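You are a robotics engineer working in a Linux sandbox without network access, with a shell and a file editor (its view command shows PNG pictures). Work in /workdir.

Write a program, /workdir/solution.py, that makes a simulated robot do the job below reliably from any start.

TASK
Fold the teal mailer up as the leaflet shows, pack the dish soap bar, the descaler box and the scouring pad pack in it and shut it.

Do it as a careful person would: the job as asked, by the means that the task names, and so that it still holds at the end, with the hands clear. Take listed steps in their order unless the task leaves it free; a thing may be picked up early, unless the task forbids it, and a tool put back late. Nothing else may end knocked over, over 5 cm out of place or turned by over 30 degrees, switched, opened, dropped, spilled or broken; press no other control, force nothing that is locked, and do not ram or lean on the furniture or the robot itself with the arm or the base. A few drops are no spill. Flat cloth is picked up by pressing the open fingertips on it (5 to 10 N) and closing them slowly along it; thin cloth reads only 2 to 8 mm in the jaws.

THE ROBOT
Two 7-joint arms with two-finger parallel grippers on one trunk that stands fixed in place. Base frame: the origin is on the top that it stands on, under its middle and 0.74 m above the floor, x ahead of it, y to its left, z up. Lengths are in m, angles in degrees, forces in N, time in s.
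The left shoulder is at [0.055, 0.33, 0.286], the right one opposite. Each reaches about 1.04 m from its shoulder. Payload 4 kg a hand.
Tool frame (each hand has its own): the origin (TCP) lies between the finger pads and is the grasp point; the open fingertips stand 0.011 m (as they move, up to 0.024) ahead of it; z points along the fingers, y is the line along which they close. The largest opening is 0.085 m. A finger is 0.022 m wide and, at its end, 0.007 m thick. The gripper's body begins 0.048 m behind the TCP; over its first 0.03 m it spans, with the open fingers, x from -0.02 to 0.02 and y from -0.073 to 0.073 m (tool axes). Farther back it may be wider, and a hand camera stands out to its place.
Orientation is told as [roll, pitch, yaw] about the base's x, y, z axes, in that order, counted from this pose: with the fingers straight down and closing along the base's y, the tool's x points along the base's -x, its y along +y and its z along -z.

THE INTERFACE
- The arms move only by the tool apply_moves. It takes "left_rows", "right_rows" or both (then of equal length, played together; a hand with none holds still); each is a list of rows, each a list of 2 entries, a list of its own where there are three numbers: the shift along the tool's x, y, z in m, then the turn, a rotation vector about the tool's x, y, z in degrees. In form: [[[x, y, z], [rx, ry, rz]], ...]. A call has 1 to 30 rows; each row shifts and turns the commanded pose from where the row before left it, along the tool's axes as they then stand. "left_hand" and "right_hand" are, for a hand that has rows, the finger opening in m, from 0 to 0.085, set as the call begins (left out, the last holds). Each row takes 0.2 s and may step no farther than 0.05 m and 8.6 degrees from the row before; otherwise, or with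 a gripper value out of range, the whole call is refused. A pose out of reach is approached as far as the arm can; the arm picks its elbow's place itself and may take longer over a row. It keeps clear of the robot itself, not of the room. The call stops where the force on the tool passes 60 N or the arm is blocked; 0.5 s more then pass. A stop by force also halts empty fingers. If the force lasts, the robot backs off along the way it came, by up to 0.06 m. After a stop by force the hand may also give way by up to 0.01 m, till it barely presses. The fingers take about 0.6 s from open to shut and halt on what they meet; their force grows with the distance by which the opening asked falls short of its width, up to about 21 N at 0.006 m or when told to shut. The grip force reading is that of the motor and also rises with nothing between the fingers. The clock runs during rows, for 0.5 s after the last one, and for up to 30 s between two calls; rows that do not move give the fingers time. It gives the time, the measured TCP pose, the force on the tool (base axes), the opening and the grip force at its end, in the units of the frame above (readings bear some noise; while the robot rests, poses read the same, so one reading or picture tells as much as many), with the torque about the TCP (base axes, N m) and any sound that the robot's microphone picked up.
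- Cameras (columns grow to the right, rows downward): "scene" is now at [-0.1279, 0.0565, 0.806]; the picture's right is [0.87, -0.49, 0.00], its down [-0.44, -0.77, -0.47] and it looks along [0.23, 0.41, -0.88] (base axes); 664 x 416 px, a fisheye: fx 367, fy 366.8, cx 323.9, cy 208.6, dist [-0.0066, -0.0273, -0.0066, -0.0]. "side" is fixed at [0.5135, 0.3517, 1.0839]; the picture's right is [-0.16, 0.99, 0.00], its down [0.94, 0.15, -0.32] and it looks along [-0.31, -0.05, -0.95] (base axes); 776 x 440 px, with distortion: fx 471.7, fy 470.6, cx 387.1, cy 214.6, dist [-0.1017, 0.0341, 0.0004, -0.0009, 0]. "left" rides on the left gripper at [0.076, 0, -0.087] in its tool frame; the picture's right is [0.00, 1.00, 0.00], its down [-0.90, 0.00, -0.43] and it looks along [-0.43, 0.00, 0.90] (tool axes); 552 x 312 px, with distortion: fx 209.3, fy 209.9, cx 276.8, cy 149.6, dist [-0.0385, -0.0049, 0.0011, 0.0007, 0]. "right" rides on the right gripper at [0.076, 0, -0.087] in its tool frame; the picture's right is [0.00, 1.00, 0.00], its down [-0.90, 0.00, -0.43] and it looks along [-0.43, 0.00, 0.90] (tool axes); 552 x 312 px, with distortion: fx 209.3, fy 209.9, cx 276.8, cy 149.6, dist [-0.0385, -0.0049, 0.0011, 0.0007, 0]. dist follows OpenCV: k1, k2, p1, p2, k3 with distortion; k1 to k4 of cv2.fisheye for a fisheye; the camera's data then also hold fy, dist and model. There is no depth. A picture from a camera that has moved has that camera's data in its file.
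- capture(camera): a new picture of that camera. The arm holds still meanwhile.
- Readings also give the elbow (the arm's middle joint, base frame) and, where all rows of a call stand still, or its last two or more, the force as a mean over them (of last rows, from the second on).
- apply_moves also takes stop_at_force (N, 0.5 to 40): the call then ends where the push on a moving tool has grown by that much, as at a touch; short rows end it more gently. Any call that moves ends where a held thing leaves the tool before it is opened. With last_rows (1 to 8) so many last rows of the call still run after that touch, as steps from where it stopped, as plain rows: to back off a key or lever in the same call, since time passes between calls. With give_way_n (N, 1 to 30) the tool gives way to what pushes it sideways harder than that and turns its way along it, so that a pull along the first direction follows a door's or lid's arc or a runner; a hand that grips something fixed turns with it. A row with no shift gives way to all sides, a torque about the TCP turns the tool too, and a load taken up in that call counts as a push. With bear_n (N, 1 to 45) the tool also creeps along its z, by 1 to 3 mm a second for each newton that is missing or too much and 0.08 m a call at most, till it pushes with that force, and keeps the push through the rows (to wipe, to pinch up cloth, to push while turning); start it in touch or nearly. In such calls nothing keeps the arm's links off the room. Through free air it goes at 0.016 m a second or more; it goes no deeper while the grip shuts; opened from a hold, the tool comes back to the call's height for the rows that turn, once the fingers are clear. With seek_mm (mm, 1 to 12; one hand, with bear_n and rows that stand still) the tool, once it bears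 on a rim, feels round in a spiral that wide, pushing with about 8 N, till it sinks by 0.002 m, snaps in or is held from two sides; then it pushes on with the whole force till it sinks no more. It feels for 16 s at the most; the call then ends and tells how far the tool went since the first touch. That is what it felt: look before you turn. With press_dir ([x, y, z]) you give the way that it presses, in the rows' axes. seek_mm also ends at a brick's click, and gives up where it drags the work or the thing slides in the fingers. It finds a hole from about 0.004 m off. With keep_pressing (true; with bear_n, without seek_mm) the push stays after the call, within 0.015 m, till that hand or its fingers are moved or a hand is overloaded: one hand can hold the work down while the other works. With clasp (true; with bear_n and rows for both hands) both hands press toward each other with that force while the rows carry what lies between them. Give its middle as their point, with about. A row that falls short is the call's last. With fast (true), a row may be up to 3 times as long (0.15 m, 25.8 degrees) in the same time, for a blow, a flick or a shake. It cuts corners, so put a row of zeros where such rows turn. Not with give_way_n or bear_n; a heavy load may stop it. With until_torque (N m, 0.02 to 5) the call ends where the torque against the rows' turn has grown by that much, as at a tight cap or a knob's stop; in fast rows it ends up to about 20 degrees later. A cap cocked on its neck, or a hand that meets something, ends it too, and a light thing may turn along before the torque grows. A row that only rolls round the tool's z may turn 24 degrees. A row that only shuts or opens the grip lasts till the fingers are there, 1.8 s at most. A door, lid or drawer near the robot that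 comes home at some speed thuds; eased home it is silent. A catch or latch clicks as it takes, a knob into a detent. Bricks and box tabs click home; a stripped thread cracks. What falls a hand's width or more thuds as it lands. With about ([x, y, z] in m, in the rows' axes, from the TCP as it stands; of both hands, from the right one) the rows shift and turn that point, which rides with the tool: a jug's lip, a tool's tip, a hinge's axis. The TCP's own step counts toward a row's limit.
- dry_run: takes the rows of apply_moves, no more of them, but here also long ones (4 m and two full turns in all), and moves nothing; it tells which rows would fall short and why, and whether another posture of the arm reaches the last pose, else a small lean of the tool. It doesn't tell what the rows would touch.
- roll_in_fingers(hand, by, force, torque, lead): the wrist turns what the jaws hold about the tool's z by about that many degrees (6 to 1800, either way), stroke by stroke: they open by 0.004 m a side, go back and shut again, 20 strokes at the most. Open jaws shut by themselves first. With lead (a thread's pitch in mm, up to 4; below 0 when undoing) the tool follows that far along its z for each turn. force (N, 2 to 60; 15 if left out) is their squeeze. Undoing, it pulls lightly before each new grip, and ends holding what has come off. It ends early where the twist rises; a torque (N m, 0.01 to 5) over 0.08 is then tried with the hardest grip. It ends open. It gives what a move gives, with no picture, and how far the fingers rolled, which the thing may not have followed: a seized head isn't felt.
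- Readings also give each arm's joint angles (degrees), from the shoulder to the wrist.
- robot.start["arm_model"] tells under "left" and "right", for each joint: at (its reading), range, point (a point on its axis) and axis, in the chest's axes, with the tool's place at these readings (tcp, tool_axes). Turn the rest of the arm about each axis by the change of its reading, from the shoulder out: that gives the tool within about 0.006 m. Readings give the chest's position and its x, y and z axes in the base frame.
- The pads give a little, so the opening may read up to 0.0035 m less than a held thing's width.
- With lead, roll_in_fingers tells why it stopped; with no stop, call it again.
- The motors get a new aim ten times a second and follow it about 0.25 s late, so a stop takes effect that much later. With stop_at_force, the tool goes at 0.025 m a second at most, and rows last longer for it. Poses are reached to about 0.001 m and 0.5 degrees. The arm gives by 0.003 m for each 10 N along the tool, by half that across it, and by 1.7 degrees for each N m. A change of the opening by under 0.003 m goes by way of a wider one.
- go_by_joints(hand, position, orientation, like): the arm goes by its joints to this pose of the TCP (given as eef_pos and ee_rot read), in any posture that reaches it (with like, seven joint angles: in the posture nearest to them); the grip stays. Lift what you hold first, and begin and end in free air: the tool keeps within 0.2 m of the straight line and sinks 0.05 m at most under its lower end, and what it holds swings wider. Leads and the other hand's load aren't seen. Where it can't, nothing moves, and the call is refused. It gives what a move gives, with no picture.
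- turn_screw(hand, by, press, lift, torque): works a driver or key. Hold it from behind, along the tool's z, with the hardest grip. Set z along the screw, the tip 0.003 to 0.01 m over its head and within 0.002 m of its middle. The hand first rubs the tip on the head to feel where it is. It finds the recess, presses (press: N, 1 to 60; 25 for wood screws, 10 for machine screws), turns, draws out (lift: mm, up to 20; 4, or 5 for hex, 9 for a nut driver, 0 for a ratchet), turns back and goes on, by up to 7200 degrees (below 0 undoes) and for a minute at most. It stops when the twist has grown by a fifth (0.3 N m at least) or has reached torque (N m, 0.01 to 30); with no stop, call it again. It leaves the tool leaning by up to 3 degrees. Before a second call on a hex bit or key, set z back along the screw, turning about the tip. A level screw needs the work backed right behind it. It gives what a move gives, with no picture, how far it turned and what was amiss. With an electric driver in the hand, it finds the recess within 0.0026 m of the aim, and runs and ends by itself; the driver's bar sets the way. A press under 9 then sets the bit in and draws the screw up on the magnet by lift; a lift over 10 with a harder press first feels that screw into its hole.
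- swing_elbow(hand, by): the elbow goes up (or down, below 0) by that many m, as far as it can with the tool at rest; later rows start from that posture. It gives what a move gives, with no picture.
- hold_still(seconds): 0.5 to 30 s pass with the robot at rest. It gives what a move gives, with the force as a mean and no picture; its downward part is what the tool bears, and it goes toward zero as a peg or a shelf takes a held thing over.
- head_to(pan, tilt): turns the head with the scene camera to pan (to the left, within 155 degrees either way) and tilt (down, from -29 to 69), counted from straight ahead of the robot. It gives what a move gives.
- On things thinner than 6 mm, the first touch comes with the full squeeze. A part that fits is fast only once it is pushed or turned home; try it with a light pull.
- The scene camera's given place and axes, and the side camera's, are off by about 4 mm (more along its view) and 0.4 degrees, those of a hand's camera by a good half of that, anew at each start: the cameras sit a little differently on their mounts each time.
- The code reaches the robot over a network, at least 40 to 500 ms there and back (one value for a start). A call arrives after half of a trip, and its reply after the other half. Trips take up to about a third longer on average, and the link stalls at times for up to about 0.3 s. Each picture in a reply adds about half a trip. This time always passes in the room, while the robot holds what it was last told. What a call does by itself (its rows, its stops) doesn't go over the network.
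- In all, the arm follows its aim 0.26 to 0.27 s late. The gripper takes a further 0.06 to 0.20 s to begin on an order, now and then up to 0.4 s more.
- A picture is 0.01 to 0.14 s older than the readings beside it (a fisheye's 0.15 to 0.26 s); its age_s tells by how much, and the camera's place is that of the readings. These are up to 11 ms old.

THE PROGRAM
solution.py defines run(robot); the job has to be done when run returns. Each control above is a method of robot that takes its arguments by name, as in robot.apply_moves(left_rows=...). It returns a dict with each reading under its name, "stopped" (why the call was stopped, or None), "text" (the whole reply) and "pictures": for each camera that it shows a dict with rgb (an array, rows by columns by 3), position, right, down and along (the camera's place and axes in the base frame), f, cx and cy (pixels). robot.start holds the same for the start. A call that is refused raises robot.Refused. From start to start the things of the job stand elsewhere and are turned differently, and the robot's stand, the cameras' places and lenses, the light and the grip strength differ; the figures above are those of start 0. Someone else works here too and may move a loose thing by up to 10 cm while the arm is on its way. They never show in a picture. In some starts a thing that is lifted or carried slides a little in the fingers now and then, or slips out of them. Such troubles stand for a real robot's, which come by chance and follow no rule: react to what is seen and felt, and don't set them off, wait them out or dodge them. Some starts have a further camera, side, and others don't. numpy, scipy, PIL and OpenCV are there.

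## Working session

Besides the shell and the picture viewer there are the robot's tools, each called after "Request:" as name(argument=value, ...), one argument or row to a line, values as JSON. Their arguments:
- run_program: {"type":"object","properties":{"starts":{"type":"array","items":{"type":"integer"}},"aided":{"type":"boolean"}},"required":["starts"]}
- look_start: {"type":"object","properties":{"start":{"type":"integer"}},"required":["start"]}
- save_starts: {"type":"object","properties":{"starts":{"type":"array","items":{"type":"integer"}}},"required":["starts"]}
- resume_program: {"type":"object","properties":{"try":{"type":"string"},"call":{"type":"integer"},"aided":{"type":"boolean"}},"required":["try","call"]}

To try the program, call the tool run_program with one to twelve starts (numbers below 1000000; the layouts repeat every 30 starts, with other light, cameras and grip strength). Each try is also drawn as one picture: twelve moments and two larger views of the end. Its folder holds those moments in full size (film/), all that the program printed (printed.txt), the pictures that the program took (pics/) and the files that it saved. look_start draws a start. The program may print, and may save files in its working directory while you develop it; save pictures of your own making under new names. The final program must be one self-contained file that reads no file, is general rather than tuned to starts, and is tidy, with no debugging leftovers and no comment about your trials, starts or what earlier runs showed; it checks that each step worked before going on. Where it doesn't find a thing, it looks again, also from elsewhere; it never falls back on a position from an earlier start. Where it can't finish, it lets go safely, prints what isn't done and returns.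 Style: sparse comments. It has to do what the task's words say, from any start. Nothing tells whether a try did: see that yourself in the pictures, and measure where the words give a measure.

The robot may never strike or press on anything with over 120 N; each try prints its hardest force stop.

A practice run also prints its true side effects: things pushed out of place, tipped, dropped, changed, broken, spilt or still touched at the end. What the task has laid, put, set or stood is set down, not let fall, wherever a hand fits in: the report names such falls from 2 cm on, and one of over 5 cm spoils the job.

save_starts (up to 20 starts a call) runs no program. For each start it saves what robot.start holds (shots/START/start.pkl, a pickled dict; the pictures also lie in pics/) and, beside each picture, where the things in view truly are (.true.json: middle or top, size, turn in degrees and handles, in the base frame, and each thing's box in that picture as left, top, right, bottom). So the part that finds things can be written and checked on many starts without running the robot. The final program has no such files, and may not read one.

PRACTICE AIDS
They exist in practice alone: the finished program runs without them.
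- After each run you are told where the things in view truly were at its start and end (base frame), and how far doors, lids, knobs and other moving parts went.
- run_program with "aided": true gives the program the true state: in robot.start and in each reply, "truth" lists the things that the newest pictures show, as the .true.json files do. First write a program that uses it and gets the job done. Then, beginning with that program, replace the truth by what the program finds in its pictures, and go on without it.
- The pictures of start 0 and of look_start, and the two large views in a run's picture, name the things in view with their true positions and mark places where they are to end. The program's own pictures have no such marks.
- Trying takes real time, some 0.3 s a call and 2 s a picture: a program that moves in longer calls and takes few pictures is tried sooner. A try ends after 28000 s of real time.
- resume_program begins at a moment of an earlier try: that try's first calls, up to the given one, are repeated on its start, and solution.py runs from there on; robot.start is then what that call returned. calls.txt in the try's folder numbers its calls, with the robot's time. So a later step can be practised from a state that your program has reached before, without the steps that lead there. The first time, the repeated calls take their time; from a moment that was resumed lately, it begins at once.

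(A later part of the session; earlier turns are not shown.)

```bash
cd /workdir; ls; ls dev src; wc -l src/* dev/*.py
```

```text
dev
pics
runs
shots
solution.py
src
start0
v
dev:
aid.py
cam.py
e0.py
e1.py
e10.py
e11.py
e12.py
e13.py
e14.py
e15.py
e16.py
e17.py
e18.py
e19.py
e2.py
e20.py
e21.py
e22.py
e23.py
e24.py
e25.py
e3.py
e4.py
e5.py
e6.py
e7.py
e8.py
e9.py
fake.py
film.py
kin.py
lay.py
lib0.py
lib1.py
log
mk
old_aid.py
old_core.py
pics.py
rd.py
steps.py
summ.py

src:
a_core.py
  415 src/a_core.py
   66 dev/aid.py
   35 dev/cam.py
    3 dev/e0.py
   15 dev/e1.py
   18 dev/e10.py
   18 dev/e11.py
   26 dev/e12.py
   14 dev/e13.py
   16 dev/e14.py
   14 dev/e15.py
   12 dev/e16.py
   13 dev/e17.py
   14 dev/e18.py
    8 dev/e19.py
   20 dev/e2.py
    6 dev/e20.py
    8 dev/e21.py
    8 dev/e22.py
   10 dev/e23.py
    7 dev/e24.py
    7 dev/e25.py
   12 dev/e3.py
   32 dev/e4.py
    9 dev/e5.py
   17 dev/e6.py
   12 dev/e7.py
   18 dev/e8.py
   14 dev/e9.py
   36 dev/fake.py
    3 dev/film.py
   32 dev/kin.py
   22 dev/lay.py
   91 dev/lib0.py
   66 dev/lib1.py
   50 dev/old_aid.py
  343 dev/old_core.py
   19 dev/pics.py
    6 dev/rd.py
   37 dev/steps.py
    9 dev/summ.py
 1581 total
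```

```bash
cd /workdir; cat src/a_core.py
```

```text
"""Folds the teal mailer, packs the three goods into it and shuts it."""
import cv2
import numpy as np
from scipy.optimize import least_squares
from scipy.spatial import cKDTree
from scipy.spatial.transform import Rotation

HANDS = ("left", "right")
UP = np.array([0.0, 0.0, 1.0])
DOWNWARD = np.diag([-1.0, 1.0, -1.0])
TIP = 0.024


class Trouble(Exception):
    """A step could not be done."""


def sin(a):
    return np.sin(np.radians(a))


def cos(a):
    return np.cos(np.radians(a))


def wrap(a):
    return (a + 180) % 360 - 180


def heading(v):
    return np.degrees(np.arctan2(v[..., 1], v[..., 0]))


def norm(v):
    return np.linalg.norm(v, axis=-1)


def unit(v):
    v = np.asarray(v, float)
    return v / np.maximum(norm(v), 1e-12)[..., None]


def vec(*parts):
    return np.stack(np.broadcast_arrays(*parts), -1).astype(float)


def rot(vector):
    vector = np.asarray(vector, float)
    return Rotation.from_rotvec(vector.reshape(-1, 3), degrees=True).as_matrix().reshape(*vector.shape, 3)


def frame(origin, axes=np.eye(3)):
    origin = np.asarray(origin, float)
    T = np.zeros(np.broadcast_shapes(origin.shape[:-1], axes.shape[:-2]) + (4, 4))
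    T[..., :3, :3], T[..., :3, 3], T[..., 3, 3] = axes, origin, 1
    return T


def lying(place):
    place = np.asarray(place, float)
    return frame(place * [1, 1, 0], rot(place * [0, 0, 1]))


def apply(T, points):
    return np.asarray(points) @ np.swapaxes(T[..., :3, :3], -1, -2) + T[..., None, :3, 3]


def turn_between(a, b):
    return Rotation.from_matrix(a[:3, :3].T @ b[:3, :3]).as_rotvec(degrees=True)


def between(a, b, step, angle=6):
    shift, turn = (b - a)[:3, 3], turn_between(a, b)
    n = int(np.ceil(max(norm(shift) / step, norm(turn) / angle, 1)))
    t = np.arange(1, n + 1)[:, None] / n
    return frame(a[:3, 3] + shift * t, a[:3, :3] @ rot(turn * t))


def hand_at(point, lean=(0, 0), camera=0, by=(0, 0, TIP)):
    """The pose with the tool's point `by` on a point (mm), the wrist leaning so and the camera on that side."""
    lean = np.asarray(lean, float)
    R = rot(vec(-lean[..., 1], lean[..., 0], 0)) @ rot(vec(0, 0, np.add(camera, 180))) @ DOWNWARD
    return frame(np.asarray(point) / 1000 - R @ by, R)


def poke(point, normal, lean, camera):
    """The pose in which the shut fingertips touch a face with this outward normal."""
    pose = hand_at(point, lean, camera)
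    return frame(normal * (np.abs(normal @ pose[:3, :2]) @ [0.011, 0.0065])) @ pose


def other(hand):
    return HANDS[hand == "left"]


# ---------------------------------------------------------------- the mailer
# Flat blank in mm: u to the right, v towards the lid. name: parent, hinge point, hinge axis, outline.

def blank():
    def band(u, v0, v1):
        return [(-u, v0), (u, v0), (u, v1), (-u, v1)]

    panels = {
        "base": (None, (0, 0), (1, 0), band(93.4, -52.5, 52.5)),
        "front": ("base", (0, -52.5), (-1, 0), band(90, -125, -52.5)),
        "back": ("base", (0, 52.5), (1, 0), band(90, 52.5, 125)),
        "lid": ("back", (0, 125), (1, 0), band(82, 125, 227)),
        "tuck": ("lid", (0, 227), (1, 0), band(80, 227, 292)),
    }
    ear = [(90, 56), (136.6, 56), (136.6, 107), (113, 121.5), (90, 121.5)]
    halves = {
        "front ear": ("front", 90, [(u, -v) for u, v in ear[::-1]]),
        "back ear": ("back", 90, ear),
        "wing": ("lid", 82, [(82, 128), (120, 143), (144, 172), (144, 198), (120, 218), (82, 225)]),
        "side": ("base", 93.4, [(93.4, -53.5), (166.3, -53.5), (166.3, 53.5), (93.4, 53.5)]),
        "top": ("side", 166.3, [(166.3, -53.5), (173.1, -53.5), (173.1, 53.5), (166.3, 53.5)]),
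        "inner": ("top", 173.1, [(173.1, -49), (243, -46.5), (243, 46.5), (173.1, 49)]),
    }
    for s in (1, -1):
        for name, (parent, hinge, outline) in halves.items():
            panels[name, s] = ((parent, s) if parent in halves else parent, (s * hinge, 0), (0, -s),
                               [(s * u, v) for u, v in outline[::s]])
    return panels


def scatter(outline, step=18):
    corners = np.array(outline, np.float32)
    rim = [a + (b - a) * t for a, b in zip(corners, np.roll(corners, -1, 0))
           for t in np.arange(0, 1, 1 / np.ceil(norm(b - a) / step))]
    (u0, v0), (u1, v1) = corners.min(0), corners.max(0)
    inside = [(u, v) for u in np.arange(u0, u1, step) for v in np.arange(v0, v1, step)
              if cv2.pointPolygonTest(corners, (float(u), float(v)), True) > step / 3]
    return np.array(rim + inside)


PANELS = blank()
SPOTS = {name: scatter(panel[3]) for name, panel in PANELS.items()}


class Mailer:
    """Where the mailer lies and how far each crease is bent."""

    def __init__(self, place, folds=None):
        self.place = np.array(place, float)
        self.folds = dict.fromkeys(PANELS, 0.0) | (folds or {})
        self.frame = lying(self.place)
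        self.axes = self.frame[:3, :3]

    def bent(self, folds):
        return Mailer(self.place, self.folds | folds)

    def moved(self, place):
        return Mailer(place, self.folds)

    def at(self, u, v, z):
        return self.frame[:3, 3] + self.axes @ [u, v, z] / 1000

    def local(self, point):
        return (point - self.frame[:3, 3]) @ self.axes * 1000

    def frames(self):
        frames = {None: self.frame @ frame([0, 0, 0.0015])}
        for name, (parent, hinge, axis, _) in PANELS.items():
            bend, hinge = rot(np.r_[axis, 0] * self.folds[name]), np.r_[hinge, 0] / 1000
            frames[name] = frames[parent] @ frame(hinge - bend @ hinge, bend)
        return frames

    def cloud(self, names=PANELS, above=0.008):
        frames = self.frames()
        points = np.vstack([apply(frames[n], vec(*SPOTS[n].T, 0) / 1000) for n in names])
        return points[points[:, 2] > above]


# ---------------------------------------------------------------- the arms, as chains of spheres

SHOULDER = {"left": np.array([0.06, 0.33, 0.286]), "right": np.array([0.06, -0.33, 0.286])}
UPPER_ARM, FOREARM, WRIST = 0.421, 0.314, 0.31
SENSE = {"left": np.ones(7), "right": np.array([-1, 1, -1, 1, -1, 1, -1])}
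STOPS = np.array([165, 120, 165, 141, 165, 112, 165])
HAND = np.array([[0, 0, 0.014, 0.011], [0, 0, -0.008, 0.014], [0, 0.015, -0.035, 0.02], [0, -0.015, -0.035, 0.02],
                 [0, 0.045, -0.07, 0.026], [0, -0.045, -0.07, 0.026], [0, 0, -0.085, 0.04], [0.078, 0, -0.1, 0.034],
                 [0.05, 0, -0.18, 0.04]] + [[0, 0, -z, 0.047] for z in (0.12, 0.17, 0.22, 0.27, WRIST)])
RADII = np.r_[HAND[:, 3], [0.05] * 9]
MAST = np.array([[0, 0, z, 0.05] for z in (0, 0.04, 0.08)] + [[0, 0, 0.82, 0.13]]
                + [[-0.02, 0, z, 0.04] for z in np.arange(0.12, 0.75, 0.05)])
STAND = {h: np.array([[*SHOULDER[h][:2], z, 0.048] for z in np.arange(0, 0.3, 0.045)]) for h in HANDS}


def clearance(centres, spheres):
    """For each pose, the gap between the arm's spheres and other spheres."""
    square = (centres ** 2).sum(-1)[..., None] - 2 * centres @ np.swapaxes(spheres[..., :3], -1, -2)
    square += (spheres[..., None, :, :3] ** 2).sum(-1)
    gaps = (np.sqrt(np.maximum(square, 0)) - spheres[..., None, :, 3]).min(-1)
    return (gaps - RADII[:centres.shape[-2]]).min(-1)


def clearance_to_points(centres, points, first=0):
    if not len(points):
        return np.ones(centres.shape[:-2])
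    gaps = cKDTree(points).query(centres[..., first:, :], distance_upper_bound=0.25)[0]
    return (np.minimum(gaps, 0.25) - RADII[first:centres.shape[-2]]).min(-1)


def posture(hand, path):
    """Joint angles along a path, with the elbow up and the wrist as far from its stops as can be."""
    R = path[..., :3, :3]
    to_wrist = path[..., :3, 3] - WRIST * R[..., 2] - SHOULDER[hand]
    reach = np.clip(norm(to_wrist), 0.11, 0.734)
    pan = heading(to_wrist)
    bend = np.degrees(np.arccos((reach ** 2 - UPPER_ARM ** 2 - FOREARM ** 2) / (2 * UPPER_ARM * FOREARM)))
    dip = np.degrees(np.arccos(unit(to_wrist)[..., 2]) - np.arcsin(FOREARM * sin(bend) / reach))
    fore, across = vec(cos(pan) * sin(dip + bend), sin(pan) * sin(dip + bend), cos(dip + bend)), vec(-sin(pan), cos(pan), 0)
    M = np.stack([np.cross(across, fore), across, fore], -2) @ R
    raw = heading(M[..., :, 2])
    twist = np.unwrap(raw, period=180)
    roll = np.unwrap(raw - twist - heading(M[..., 2, :]), period=360)
    nod = np.degrees(np.arccos(np.clip(M[..., 2, 2], -1, 1))) * cos(twist - raw)

    def centred(a):
        return a - 360 * np.round((a.max(-1) + a.min(-1)) / 720)[..., None]

    one, two = (vec(-pan, dip, 0, bend, centred(twist + flip), nod * cos(flip), centred(roll + flip)) for flip in (0, 180))
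    strain = [(np.abs(q[..., 4::2]) - [20, 0]).max((-1, -2), keepdims=True) for q in (one, two)]
    return np.where(strain[0] <= strain[1], one, two)


def arm_centres(hand, pose, elbow):
    grip = apply(pose, HAND[:, :3])
    wrist = grip[..., -1, :]
    links = ([wrist + (elbow - wrist) * t for t in (0.2, 0.4, 0.6, 0.8, 1)]
             + [elbow + (SHOULDER[hand] - elbow) * t for t in (0.15, 0.3, 0.45, 0.6)])
    return np.concatenate([grip, np.stack(links, -2)], -2)


def forward(hand, joints):
    """The tool's pose and the elbow at these joint angles."""
    q = np.moveaxis(np.asarray(joints, float), -1, 0)
    upper = rot(vec(0, 0, -q[0])) @ rot(vec(0, q[1], 0))
    fore = upper @ rot(vec(0, 0, q[2])) @ rot(vec(0, q[3], 0))
    tool = fore @ rot(vec(0, 0, q[4])) @ rot(vec(0, q[5], 0)) @ rot(vec(0, 0, q[6] + 180))
    elbow = SHOULDER[hand] + UPPER_ARM * upper[..., 2]
    return frame(elbow + FOREARM * fore[..., 2] + WRIST * tool[..., 2], tool), elbow


def arm_at(hand, joints):
    return arm_centres(hand, *forward(hand, joints))


def own_room(hand, centres):
    grip = centres[..., :len(HAND), :]
    return np.min([clearance(grip, STAND[hand]), clearance(centres, np.vstack([MAST, STAND[other(hand)]])),
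                   (grip[..., 4:, 2] - HAND[4:, 3]).min(-1) + 0.01], 0)


def arm_shape(hand, path):
    """Sphere centres of the arm along a path, and how much room (m) it has to its limits in each pose."""
    q = posture(hand, path)
    elbow = SHOULDER[hand] + UPPER_ARM * vec(cos(q[..., 0]) * sin(q[..., 1]), -sin(q[..., 0]) * sin(q[..., 1]), cos(q[..., 1]))
    centres = arm_centres(hand, path, elbow)
    reach = norm(centres[..., len(HAND) - 1, :] - SHOULDER[hand])
    spare = ([185, 115, 165] - np.abs(q[..., 4:])).min(-1)
    return centres, np.min([reach - 0.25, 0.725 - reach, spare * 0.002, own_room(hand, centres)], 0)


def as_spheres(centres):
    return vec(*np.moveaxis(centres, -1, 0), RADII[:centres.shape[-2]])


class Arms:
    """Moves the two arms by absolute poses."""

    def __init__(self, robot):
        self.robot, self.reading = robot, robot.start
        self.aim = {h: self.pose(h) for h in HANDS}

    def pose(self, hand):
        R = Rotation.from_euler("xyz", self.reading[hand + "_ee_rot"], degrees=True).as_matrix()
        return frame(self.reading[hand + "_eef_pos"], R @ DOWNWARD)

    def joints(self, hand):
        return SENSE[hand] * self.reading[hand + "_joint angles"]

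    def spheres(self, hand):
        return as_spheres(arm_centres(hand, self.pose(hand), np.array(self.reading[hand + "_elbow"])))

    def force(self, hand):
        return np.array(self.reading.get(hand + "_mean force", self.reading[hand + "_wrist_force"]))

    def opening(self, hand):
        return self.reading[hand + "_gripper_width"]

    def play(self, paths, grips=None, **options):
        """Plays one pose a row for each hand given. Tells whether it ran to the end."""
        count = max(map(len, paths.values()))
        rows = {}
        for hand, path in paths.items():
            path = [self.aim[hand]] + list(path) + [path[-1]] * (count - len(path))
            rows[hand] = [[((b - a)[:3, 3] @ a[:3, :3]).tolist(), turn_between(a, b).tolist()]
                          for a, b in zip(path, path[1:])]
            self.aim[hand] = path[-1]
        grips = {hand + "_hand": float(g) for hand, g in (grips or {}).items() if g is not None}
        for i in range(0, count, 30):
            self.reading = self.robot.apply_moves(
                **{hand + "_rows": r[i:i + 30] for hand, r in rows.items()}, **grips, **options)
            grips = {}
            if self.reading["stopped"]:
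                break
        stopped = self.reading["stopped"]
        for hand in paths:
            if stopped or "bear_n" in options:
                self.aim[hand] = self.pose(hand)
            elif norm((self.pose(hand) - self.aim[hand])[:3, 3]) > 0.015 and norm(self.force(hand)) < 5:
                self.aim[hand] = self.pose(hand)
                raise Trouble(f"the {hand} arm fell short of its aim")
        if stopped and ("limit" in stopped or "blocked" in stopped):
            raise Trouble(stopped)
        return not stopped

    def follow(self, hand, stations, step=0.012, angle=6, grip=None, **options):
        stations = [self.aim[hand]] + list(stations)
        path = [pose for a, b in zip(stations, stations[1:]) for pose in between(a, b, step, angle)]
        return self.play({hand: path}, {hand: grip}, **options)

    def shift(self, hand, by, step=0.012, **options):
        return self.follow(hand, [frame(by) @ self.aim[hand]], step, **options)

    def wait(self, hand, rows=4, grip=None, **options):
        return self.play({hand: [self.aim[hand]] * rows}, {hand: grip}, **options)

    def feel(self, hand, by, force=3, step=0.001):
        """Tells whether the hand touched something on this way."""
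        return not self.shift(hand, by, step, stop_at_force=force)

    def swing(self, hand, joints, pose=None, splits=2):
        """Goes by the joints; a refused leg is halved, and at last followed in rows."""
        pose = forward(hand, joints)[0] if pose is None else pose
        angles = Rotation.from_matrix(pose[:3, :3] @ DOWNWARD).as_euler("xyz", degrees=True)
        try:
            self.reading = self.robot.go_by_joints(hand=hand, position=pose[:3, 3].tolist(),
                                                   orientation=angles.tolist(), like=(SENSE[hand] * joints).tolist())
        except self.robot.Refused:
            if not splits:
                return self.follow(hand, [*forward(hand, np.linspace(self.joints(hand), joints, 6))[0][1:-1], pose], 0.03, 8)
            self.swing(hand, (self.joints(hand) + joints) / 2, None, splits - 1)
            return self.swing(hand, joints, pose, splits - 1)
        self.aim[hand] = self.pose(hand) if self.reading["stopped"] else pose
        if self.reading["stopped"]:
            raise Trouble(self.reading["stopped"])

    def gaps(self, hand, centres, points):
        return np.stack([clearance(centres, self.spheres(other(hand))), clearance_to_points(centres, points),
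                         centres[..., 0, 2] - 0.03, own_room(hand, centres) + 0.015], -1)

    def way_out(self, hand, pose, points):
        """A pose in free air that a straight move joins to this one."""
        ways = unit([UP, -pose[:3, 2]] + [[cos(a), sin(a), z] for a in range(0, 360, 30) for z in (0.25, 1, 2.5)])
        lengths = np.arange(0, 0.2, 0.015)
        poses = frame(ways[:, None] * lengths[:, None]) @ pose
        centres, room = arm_shape(hand, poses)
        gaps = np.minimum(np.concatenate([self.gaps(hand, centres, points), room[..., None] + 0.06], -1), 0.07)
        squeeze = np.maximum.accumulate(np.maximum(np.minimum(gaps[:, :1], 0.02) - gaps, 0).max(-1), 1)
        return poses.reshape(-1, 4, 4)[np.argmax(gaps.min(-1) - 5 * squeeze - 0.05 * lengths)]

    def ease(self, hand):
        """Takes a downward push off."""
        for _ in range(4):
            push = self.force(hand)[2]
            if push < 4:
                break
            self.aim[hand] = self.pose(hand)
            self.shift(hand, UP * min(0.0004 * push + 0.002, 0.014), 0.007)
            self.aim[hand] = self.pose(hand)

    def leave(self, hand, points):
        self.ease(hand)
        self.follow(hand, [self.way_out(hand, self.aim[hand], points)], 0.03)

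    def travel(self, hand, path, points, grip=None):
        """Goes round the other arm, the mast and these points to where a path begins, in a posture that suits it."""
        self.leave(hand, points)
        if self.opening(hand) > 0.01:
            self.wait(hand, 1, 0)
        entry = self.way_out(hand, path[0], points)
        start, end = self.joints(hand), posture(hand, np.array([entry, *path]))[0]
        wanted = np.minimum(self.gaps(hand, arm_at(hand, [start, end]), points).min(0) - 0.005, [0.03, 0.06, 0.03, 0.03])

        def lack(vias):
            stops = np.array([start, *vias, end])
            legs = arm_at(hand, np.linspace(stops[:-1], stops[1:], 20))
            tips = legs[..., 0, :]
            return max((wanted - self.gaps(hand, legs, points)).max(), (tips[[0, -1]].min(0) - tips)[..., 2].max() - 0.04,
                       norm(tips - np.linspace(tips[0], tips[-1], 20)).max() - 0.17)

        rng = np.random.default_rng(0)
        best = lack([]), []
        for count in (1, 2, 2, 3, 3):
            vias = np.linspace(start, end, count + 2)[1:-1]
            least = lack(vias)
            for _ in range(120):
                if best[0] <= 0:
                    break
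                trial = np.clip(vias + rng.normal(0, rng.choice([4, 10, 20]), vias.shape), -STOPS, STOPS)
                least, vias = min((least, vias), (lack(trial), trial), key=lambda way: way[0])
                best = min(best, (least, vias), key=lambda way: way[0])
        if best[0] > 0.02:
            raise Trouble(f"no free way for the {hand} arm")
        for a, b in zip([start, *best[1]], [*best[1], end]):
            line = np.linspace(a, b, 21)[1:]
            need = np.cumsum(np.abs(b - a).max() / 20 / np.interp(self.gaps(hand, arm_at(hand, line), points)[:, 1], [0.04, 0.2], [18, 90]))
            legs = int(np.ceil(need[-1]))
            for via in line[np.searchsorted(need, need[-1] * np.arange(1, legs) / legs)]:
                self.swing(hand, via)
            self.swing(hand, b, entry if b is end else None)
        way_in = (entry - path[0])[:3, 3]
        self.follow(hand, [entry] * 2 + [frame(way_in * t) @ path[0] for t in (0.2, 0.06, 0)], 0.025, grip=grip)
```

```bash
cd /workdir; cat dev/aid.py; echo -----; cat dev/steps.py; echo -----; cat dev/e25.py; echo ----; cat dev/mk; echo; cat dev/fake.py
```

```text
import builtins, time, pickle
def print(*a):
    with open('log.txt','a') as f: builtins.print(*a,file=f)
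NAMES={'front wall':'front','back wall':'back','lid':'lid','tuck flap':'tuck'}
for s_,w_ in((1,'right'),(-1,'left')):
    for a_,b_ in(('front ear',)*2,('back ear',)*2,('lid wing','wing'),('outer wall','side'),('wall top','top'),('inner wall','inner')): NAMES[w_+' '+a_]=(b_,s_)
short=lambda n:n[:2] if isinstance(n,str) else ''.join(w[0] for w in n[0].split())+'+-'[n[1]<0]
class Spy:
    def __init__(s,r):
        s._r=r;s.start=r.start;s.Refused=r.Refused;s.T={};s.fresh=set();s.note(r.start);s.n=0;pickle.dump({a:b for a,b in r.start.items() if a!='pictures'},open('start.pkl','wb'))
    def note(s,o):
        t=o.get('truth') or [];t=t['things'] if isinstance(t,dict) else t
        s.fresh={x['name'] for x in t};s.T.update({x['name']:x for x in t})
    def __getattr__(s,k):
        def f(**kw):
            try:o=getattr(s._r,k)(**kw)
            except s.Refused as e:
                print('   REFUSED',k,str(e)[:100],np.round(kw.get('like',[])));raise
            s.note(o);s.n+=1
            if k!='capture':pickle.dump({a:b for a,b in o.items() if a not in('pictures','truth')},open('readings.pkl','ab'))
            for l in o['text'].split('\n'):
                if k!='capture' and not l.startswith(('left_','right_','time_s','chest','head','stops so far','left joints','right joints')) and 'as at a touch' not in l and not('stop_at_force' in kw and l.startswith('stopped')):print('   >>',l[:150])
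            return o
        return f
    def mailer(s):
        m=s.T['teal mailer'];return Mailer([*m['centre'][:2],m['yaw']],{n:s.T['teal mailer '+k]['now'] for k,n in NAMES.items() if 'teal mailer '+k in s.T})
def show(A,tag,*cams):
    r=A.robot;fresh=set(r.fresh)
    for c in cams: r.capture(camera=c);fresh|=r.fresh
    if 'teal mailer' not in r.T: return print(tag,A.reading['time_s'])
    pickle.dump(r.T,open('truth.pkl','ab'));m=r.mailer();t=r.T['teal mailer'];f=lambda h:','.join(f'{x:.1f}' for x in m.axes.T@A.force(h))
    now={short(n):round(m.folds[n]) for k,n in NAMES.items() if 'teal mailer '+k in fresh}
    ch=' '.join(f'{k}={v}' for k,v in now.items() if abs(v-show.old.get(k,0))>1 or (cams and abs(v)>2))
    show.old.update({k:v for k,v in now.items() if abs(v-show.old.get(k,0))>1})
    print(tag,f"#{r.n} t{A.reading['time_s']:.0f} L{f('left')} R{f('right')} M{m.place[0]*1e3:.0f},{m.place[1]*1e3:.0f},{m.place[2]:.0f}"+(f" tilt{t['tilt']}" if t['tilt'] else ''),ch)
    return m
show.old={}
def holder(A,h,m,points,centres):
    c=[(P,l,az,psi) for P in points for l,az in [(0,0)]+[(l,az) for l in (15,30,45) for az in range(0,360,30)] for psi in range(0,360,45)]
    P,l,az,psi=(np.array(x,float) for x in zip(*c));poses=m.frame@hand_at(P,vec(l*cos(az),l*sin(az)),psi)
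    C,room=arm_shape(h,poses[:,None]);C,room=C[:,0],room[:,0]
    sc=np.min([room,clearance(C,as_spheres(centres).reshape(-1,4)),clearance_to_points(C,m.cloud())+0.01,room*0+0.035],0)-l*0.0003
    i=sc.argmax();print('holder',h,round(sc[i],3),P[i],l[i],az[i],psi[i]);return poses[i]
def hold(A,h,pose,m,n=30):
    A.travel(h,[frame(UP*0.008)@pose],m.cloud(),0);A.wait(h,10,bear_n=n,keep_pressing=True,press_dir=list(-pose[2,:3]))
def slide(A,h,m,place,u=35,cam=180):
    G=hand_at((u,-52.5,26),(0,0),cam);path=lying(np.linspace(m.place,place,int(max(abs(place[2]-m.place[2])/5,12))))@G
    A.travel(h,[m.frame@hand_at((u,-64,85),(0,0),cam),*path],m.cloud(),0.065);A.follow(h,[m.frame@hand_at((u,-64,45),(0,0),cam),path[0]]);A.wait(h,4,0)
    A.play({h:path});A.wait(h,3,0.03);A.shift(h,UP*0.07,0.03)
    return m.moved(place)
def joints(A,h): print(h,np.round(A.joints(h)),np.round(posture(h,A.pose(h)[None])[0]))
def room(h,path): print('room',h,np.round(arm_shape(h,np.array(path))[1],3))
def guard(f):
    def run(robot):
        try:f(Arms(Spy(robot)))
        except Exception as e:
            import traceback;print(repr(e),[(x.name,x.lineno) for x in traceback.extract_tb(e.__traceback__)][1:])
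    return run
def fake(A,m):
    if type(A.robot._r).__name__=='Fake':
        A.robot._r.r['truth']=[dict(name='teal mailer',centre=[*m.place[:2],0],yaw=m.place[2],tilt=0)]+[dict(name='teal mailer '+k,now=m.folds[n]) for k,n in NAMES.items()]
def seed(A,folds):
    for k,n in NAMES.items():
        if n in folds: A.robot.T.setdefault('teal mailer '+k,dict(name='teal mailer '+k,now=folds[n]))
-----
def ear_path(s,sv,wall,give):
    def pose(fold,r=37,z=28,out=0):
        tilt=np.interp(fold,[0,40,90,150],[wall,88,88,give]);n=vec(s*sin(fold),sv*cos(fold),0);az=np.interp(fold,[0,60],[12*sv,0])
        return poke(vec(s*(90+out+r*cos(fold)),sv*(52.5+z*cos(tilt)/sin(tilt)-r*sin(fold)),z)+1.5*n,n,(58*s*cos(az),58*sin(az)),270)
    return [np.array([pose(-32,42,out=45),pose(-32,42)]+[pose(a) for a in np.linspace(-15,160,15)]),np.array([pose(110),pose(75),pose(75,out=70)])]
def raise_path(s,lean=30):
    F=lambda w,z,l=0:hand_at((s*w,-15,z),(s*l,0),90-90*s,(-0.011,0,TIP))
    P=lambda r,a:F(93.4+r*cos(a),1.5+r*sin(a),lean)
    G=lambda w,z,l:hand_at((s*w,-10,z),(s*l,-14),90-90*s,(0.011,0,TIP))
    up=[F(250,8),F(243,0),F(242,0),F(241.5,2),F(240.5,6),F(239,12)]+[F(173.1+70*cos(a)+1.5*sin(a),58*sin(a)) for a in range(25,86,10)]
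    lift=[F(182,50,20),F(179,14,lean)]+[P(r,a) for r,a in((86,12),(87,20),(88,30),(89,40),(90,50),(90,60),(90,70),(90,80),(92,90))]
    roll=[G(104,110,15),G(80,114,8),G(62,100,0),G(48,80,0),G(54,58,0),G(65,38,-4),G(76,30,-7),G(82,28,-8)]
    out=[G(65,38,-4),G(54,58,0),G(52,80,0),G(60,115,0)]
    return [np.array(x) for x in(up,lift,roll,out)]
def lock_path(s):
    O=lambda w,z,l:hand_at((s*w,-4,z),(s*l,-12+l*0.25),270,(0,-s*0.025,0.021))
    return np.array([O(175,56,38),O(140,56,38),O(97,56,30),O(97,50,10),O(115,36,0),O(115,14,0)])
def ears(A,h,m,s,give=(82,82)):
    Q=[[m.frame@x for x in ear_path(s,sv,m.folds[w],g)] for sv,w,g in zip((1,-1),('back','front'),give)];P=np.vstack(sum(Q,[]));room(h,P[::4])
    A.travel(h,P,m.cloud(),0)
    for a,b in Q: A.follow(h,a,0.015,8);A.wait(h,8);show(A,'dwell','scene',h);A.follow(h,b,0.02)
    return show(A,'ears','scene',h)
def side(A,h,m,s):
    up,lift,roll,out=(m.frame@x for x in raise_path(s));P=np.vstack([up,lift,roll]);room(h,P[::4])
    A.travel(h,P,m.cloud(),0);A.feel(h,-UP*0.01);A.feel(h,m.axes@[-s*0.012,0,0],4)
    d=frame((A.aim[h]-up[1])[:3,3]);print(np.round(d[:3,3]*1000,1))
    A.play({h:d@up[2:]});A.follow(h,d@lift);A.wait(h,5);show(A,'in','scene')
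    A.follow(h,roll,0.01,4);A.wait(h,8);show(A,'rolled',h);A.follow(h,out);return show(A,'out','scene',h)
def lock(A,h,m,s):
    P=m.frame@lock_path(s);room(h,P);A.travel(h,P,m.bent({('side',s):50,('top',s):35,('inner',s):70}).cloud(),0.05);A.follow(h,P[1:-1],0.01,4)
    A.wait(h,4,0.018);A.follow(h,P[-1:],0.005)
    for n,g in((6,None),(6,0.008),(18,None),(32,None)):
        A.wait(h,10,g,bear_n=n);c='click' in A.reading['text'];show(A,f'press {n} {A.pose(h)[2,3]-0.024:.4f}',h)
        if c:break
    A.wait(h,3,0.025);A.ease(h);A.shift(h,-A.aim[h][:3,2]*0.08,0.02);return show(A,'locked','scene',h)
def pinch(A,h,m,G,place,open_=0.03):
    P=lying(np.linspace(m.place,place,10))@G;A.travel(h,[P[0]@frame((0,0,-0.06)),*P],m.cloud(),open_);A.follow(h,P[:1]);A.wait(h,4,0);A.play({h:P});fake(A,m.moved(place));return show(A,'moved','scene')
-----
@guard
def run(A):
    seed(A,{'front':83,'back':83,'lid':14,'tuck':-17,('back ear',1):90,('front ear',1):90,('side',1):90,('top',1):80,('inner',1):100,('wing',-1):-17});m=show(A,'start','scene')
    A.travel('left',m.frame@ear_path(-1,1,83,82)[0],m.cloud())
    A.shift('left',[0,0.02,0])
    m=pinch(A,'right',m,hand_at((90,-4,40),(0,-12),270),(0.33,-0.05,-90))
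    m=ears(A,'left',m,-1);m=side(A,'left',m,-1);m=lock(A,'left',m,-1)
----
#!/bin/bash
cd /workdir; cat src/a_core.py dev/aid.py dev/steps.py dev/$1.py > solution.py

# kinematic stand-in: python3 dev/fake.py RUN [end]   (state at that run's beginning, or end)
import sys,os,glob,pickle,time
g={};exec(compile(open('/workdir/solution.py').read(),'solution.py','exec'),g);globals().update({k:v for k,v in g.items() if k not in('print','run')})
def many(f):
    o=[];f=open(f,'rb')
    while f.peek(1):o.append(pickle.load(f))
    return o
def ik(h,T,q):
    for _ in range(4):
        P=forward(h,q+np.vstack([np.zeros(7),np.eye(7)*.01]))[0]
        E=np.array([np.r_[(T-p)[:3,3],0.3*Rotation.from_matrix(T[:3,:3]@p[:3,:3].T).as_rotvec()] for p in P]);J=(E[0]-E[1:]).T/.01
        q=np.clip(q+J.T@np.linalg.solve(J@J.T+1e-8*np.eye(6),E[0]),[-175,-126,-175,2,-175,-117,-175],[175,126,175,145,175,117,175])
    return q
class Fake:
    class Refused(Exception):pass
    def __init__(s,r,truth):
        s.r=dict(r,stopped=None,text='time_s',truth=[dict(v,name=k) for k,v in truth.items()]);s.start=dict(s.r)
    def put(s,h,T,q):
        q=ik(h,T,np.array(q,float)*SENSE[h]);F=forward(h,q)[0]
        s.r.update({h+'_eef_pos':F[:3,3],h+'_ee_rot':Rotation.from_matrix(F[:3,:3]@DOWNWARD).as_euler('xyz',degrees=True),h+'_joint angles':q*SENSE[h],h+'_elbow':forward(h,q)[1]})
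    def apply_moves(s,**k):
        for h in HANDS:
            T=frame(s.r[h+'_eef_pos'],Rotation.from_euler('xyz',s.r[h+'_ee_rot'],degrees=True).as_matrix()@DOWNWARD)
            for a,b in k.get(h+'_rows',[]):
                assert norm(a)<=.05 and norm(b)<=8.6,(a,b)
                T=T@frame(a,rot(b));s.put(h,T,s.r[h+'_joint angles'])
            if h+'_hand' in k:s.r[h+'_gripper_width']=max(k[h+'_hand'],.003)
        return dict(s.r)
    def go_by_joints(s,hand,position,orientation,like):
        s.put(hand,frame(position,Rotation.from_euler('xyz',orientation,degrees=True).as_matrix()@DOWNWARD),like);return dict(s.r)
    def __getattr__(s,k): return lambda **kw:dict(s.r)
if __name__=='__main__':
    d=glob.glob('/workdir/runs/%03d_*'%int(sys.argv[1]))[0];end=len(sys.argv)>2
    os.makedirs('/tmp/fk',exist_ok=True);os.chdir('/tmp/fk');os.system('rm -f *')
    t=time.time();g['run'](Fake(many(d+'/readings.pkl')[-1] if end else many(d+'/start.pkl')[0],many(d+'/truth.pkl')[-end]))
    print(round(time.time()-t,1),'s');os.system("grep -v ' #[0-9]* t' log.txt | cut -c1-200")
```

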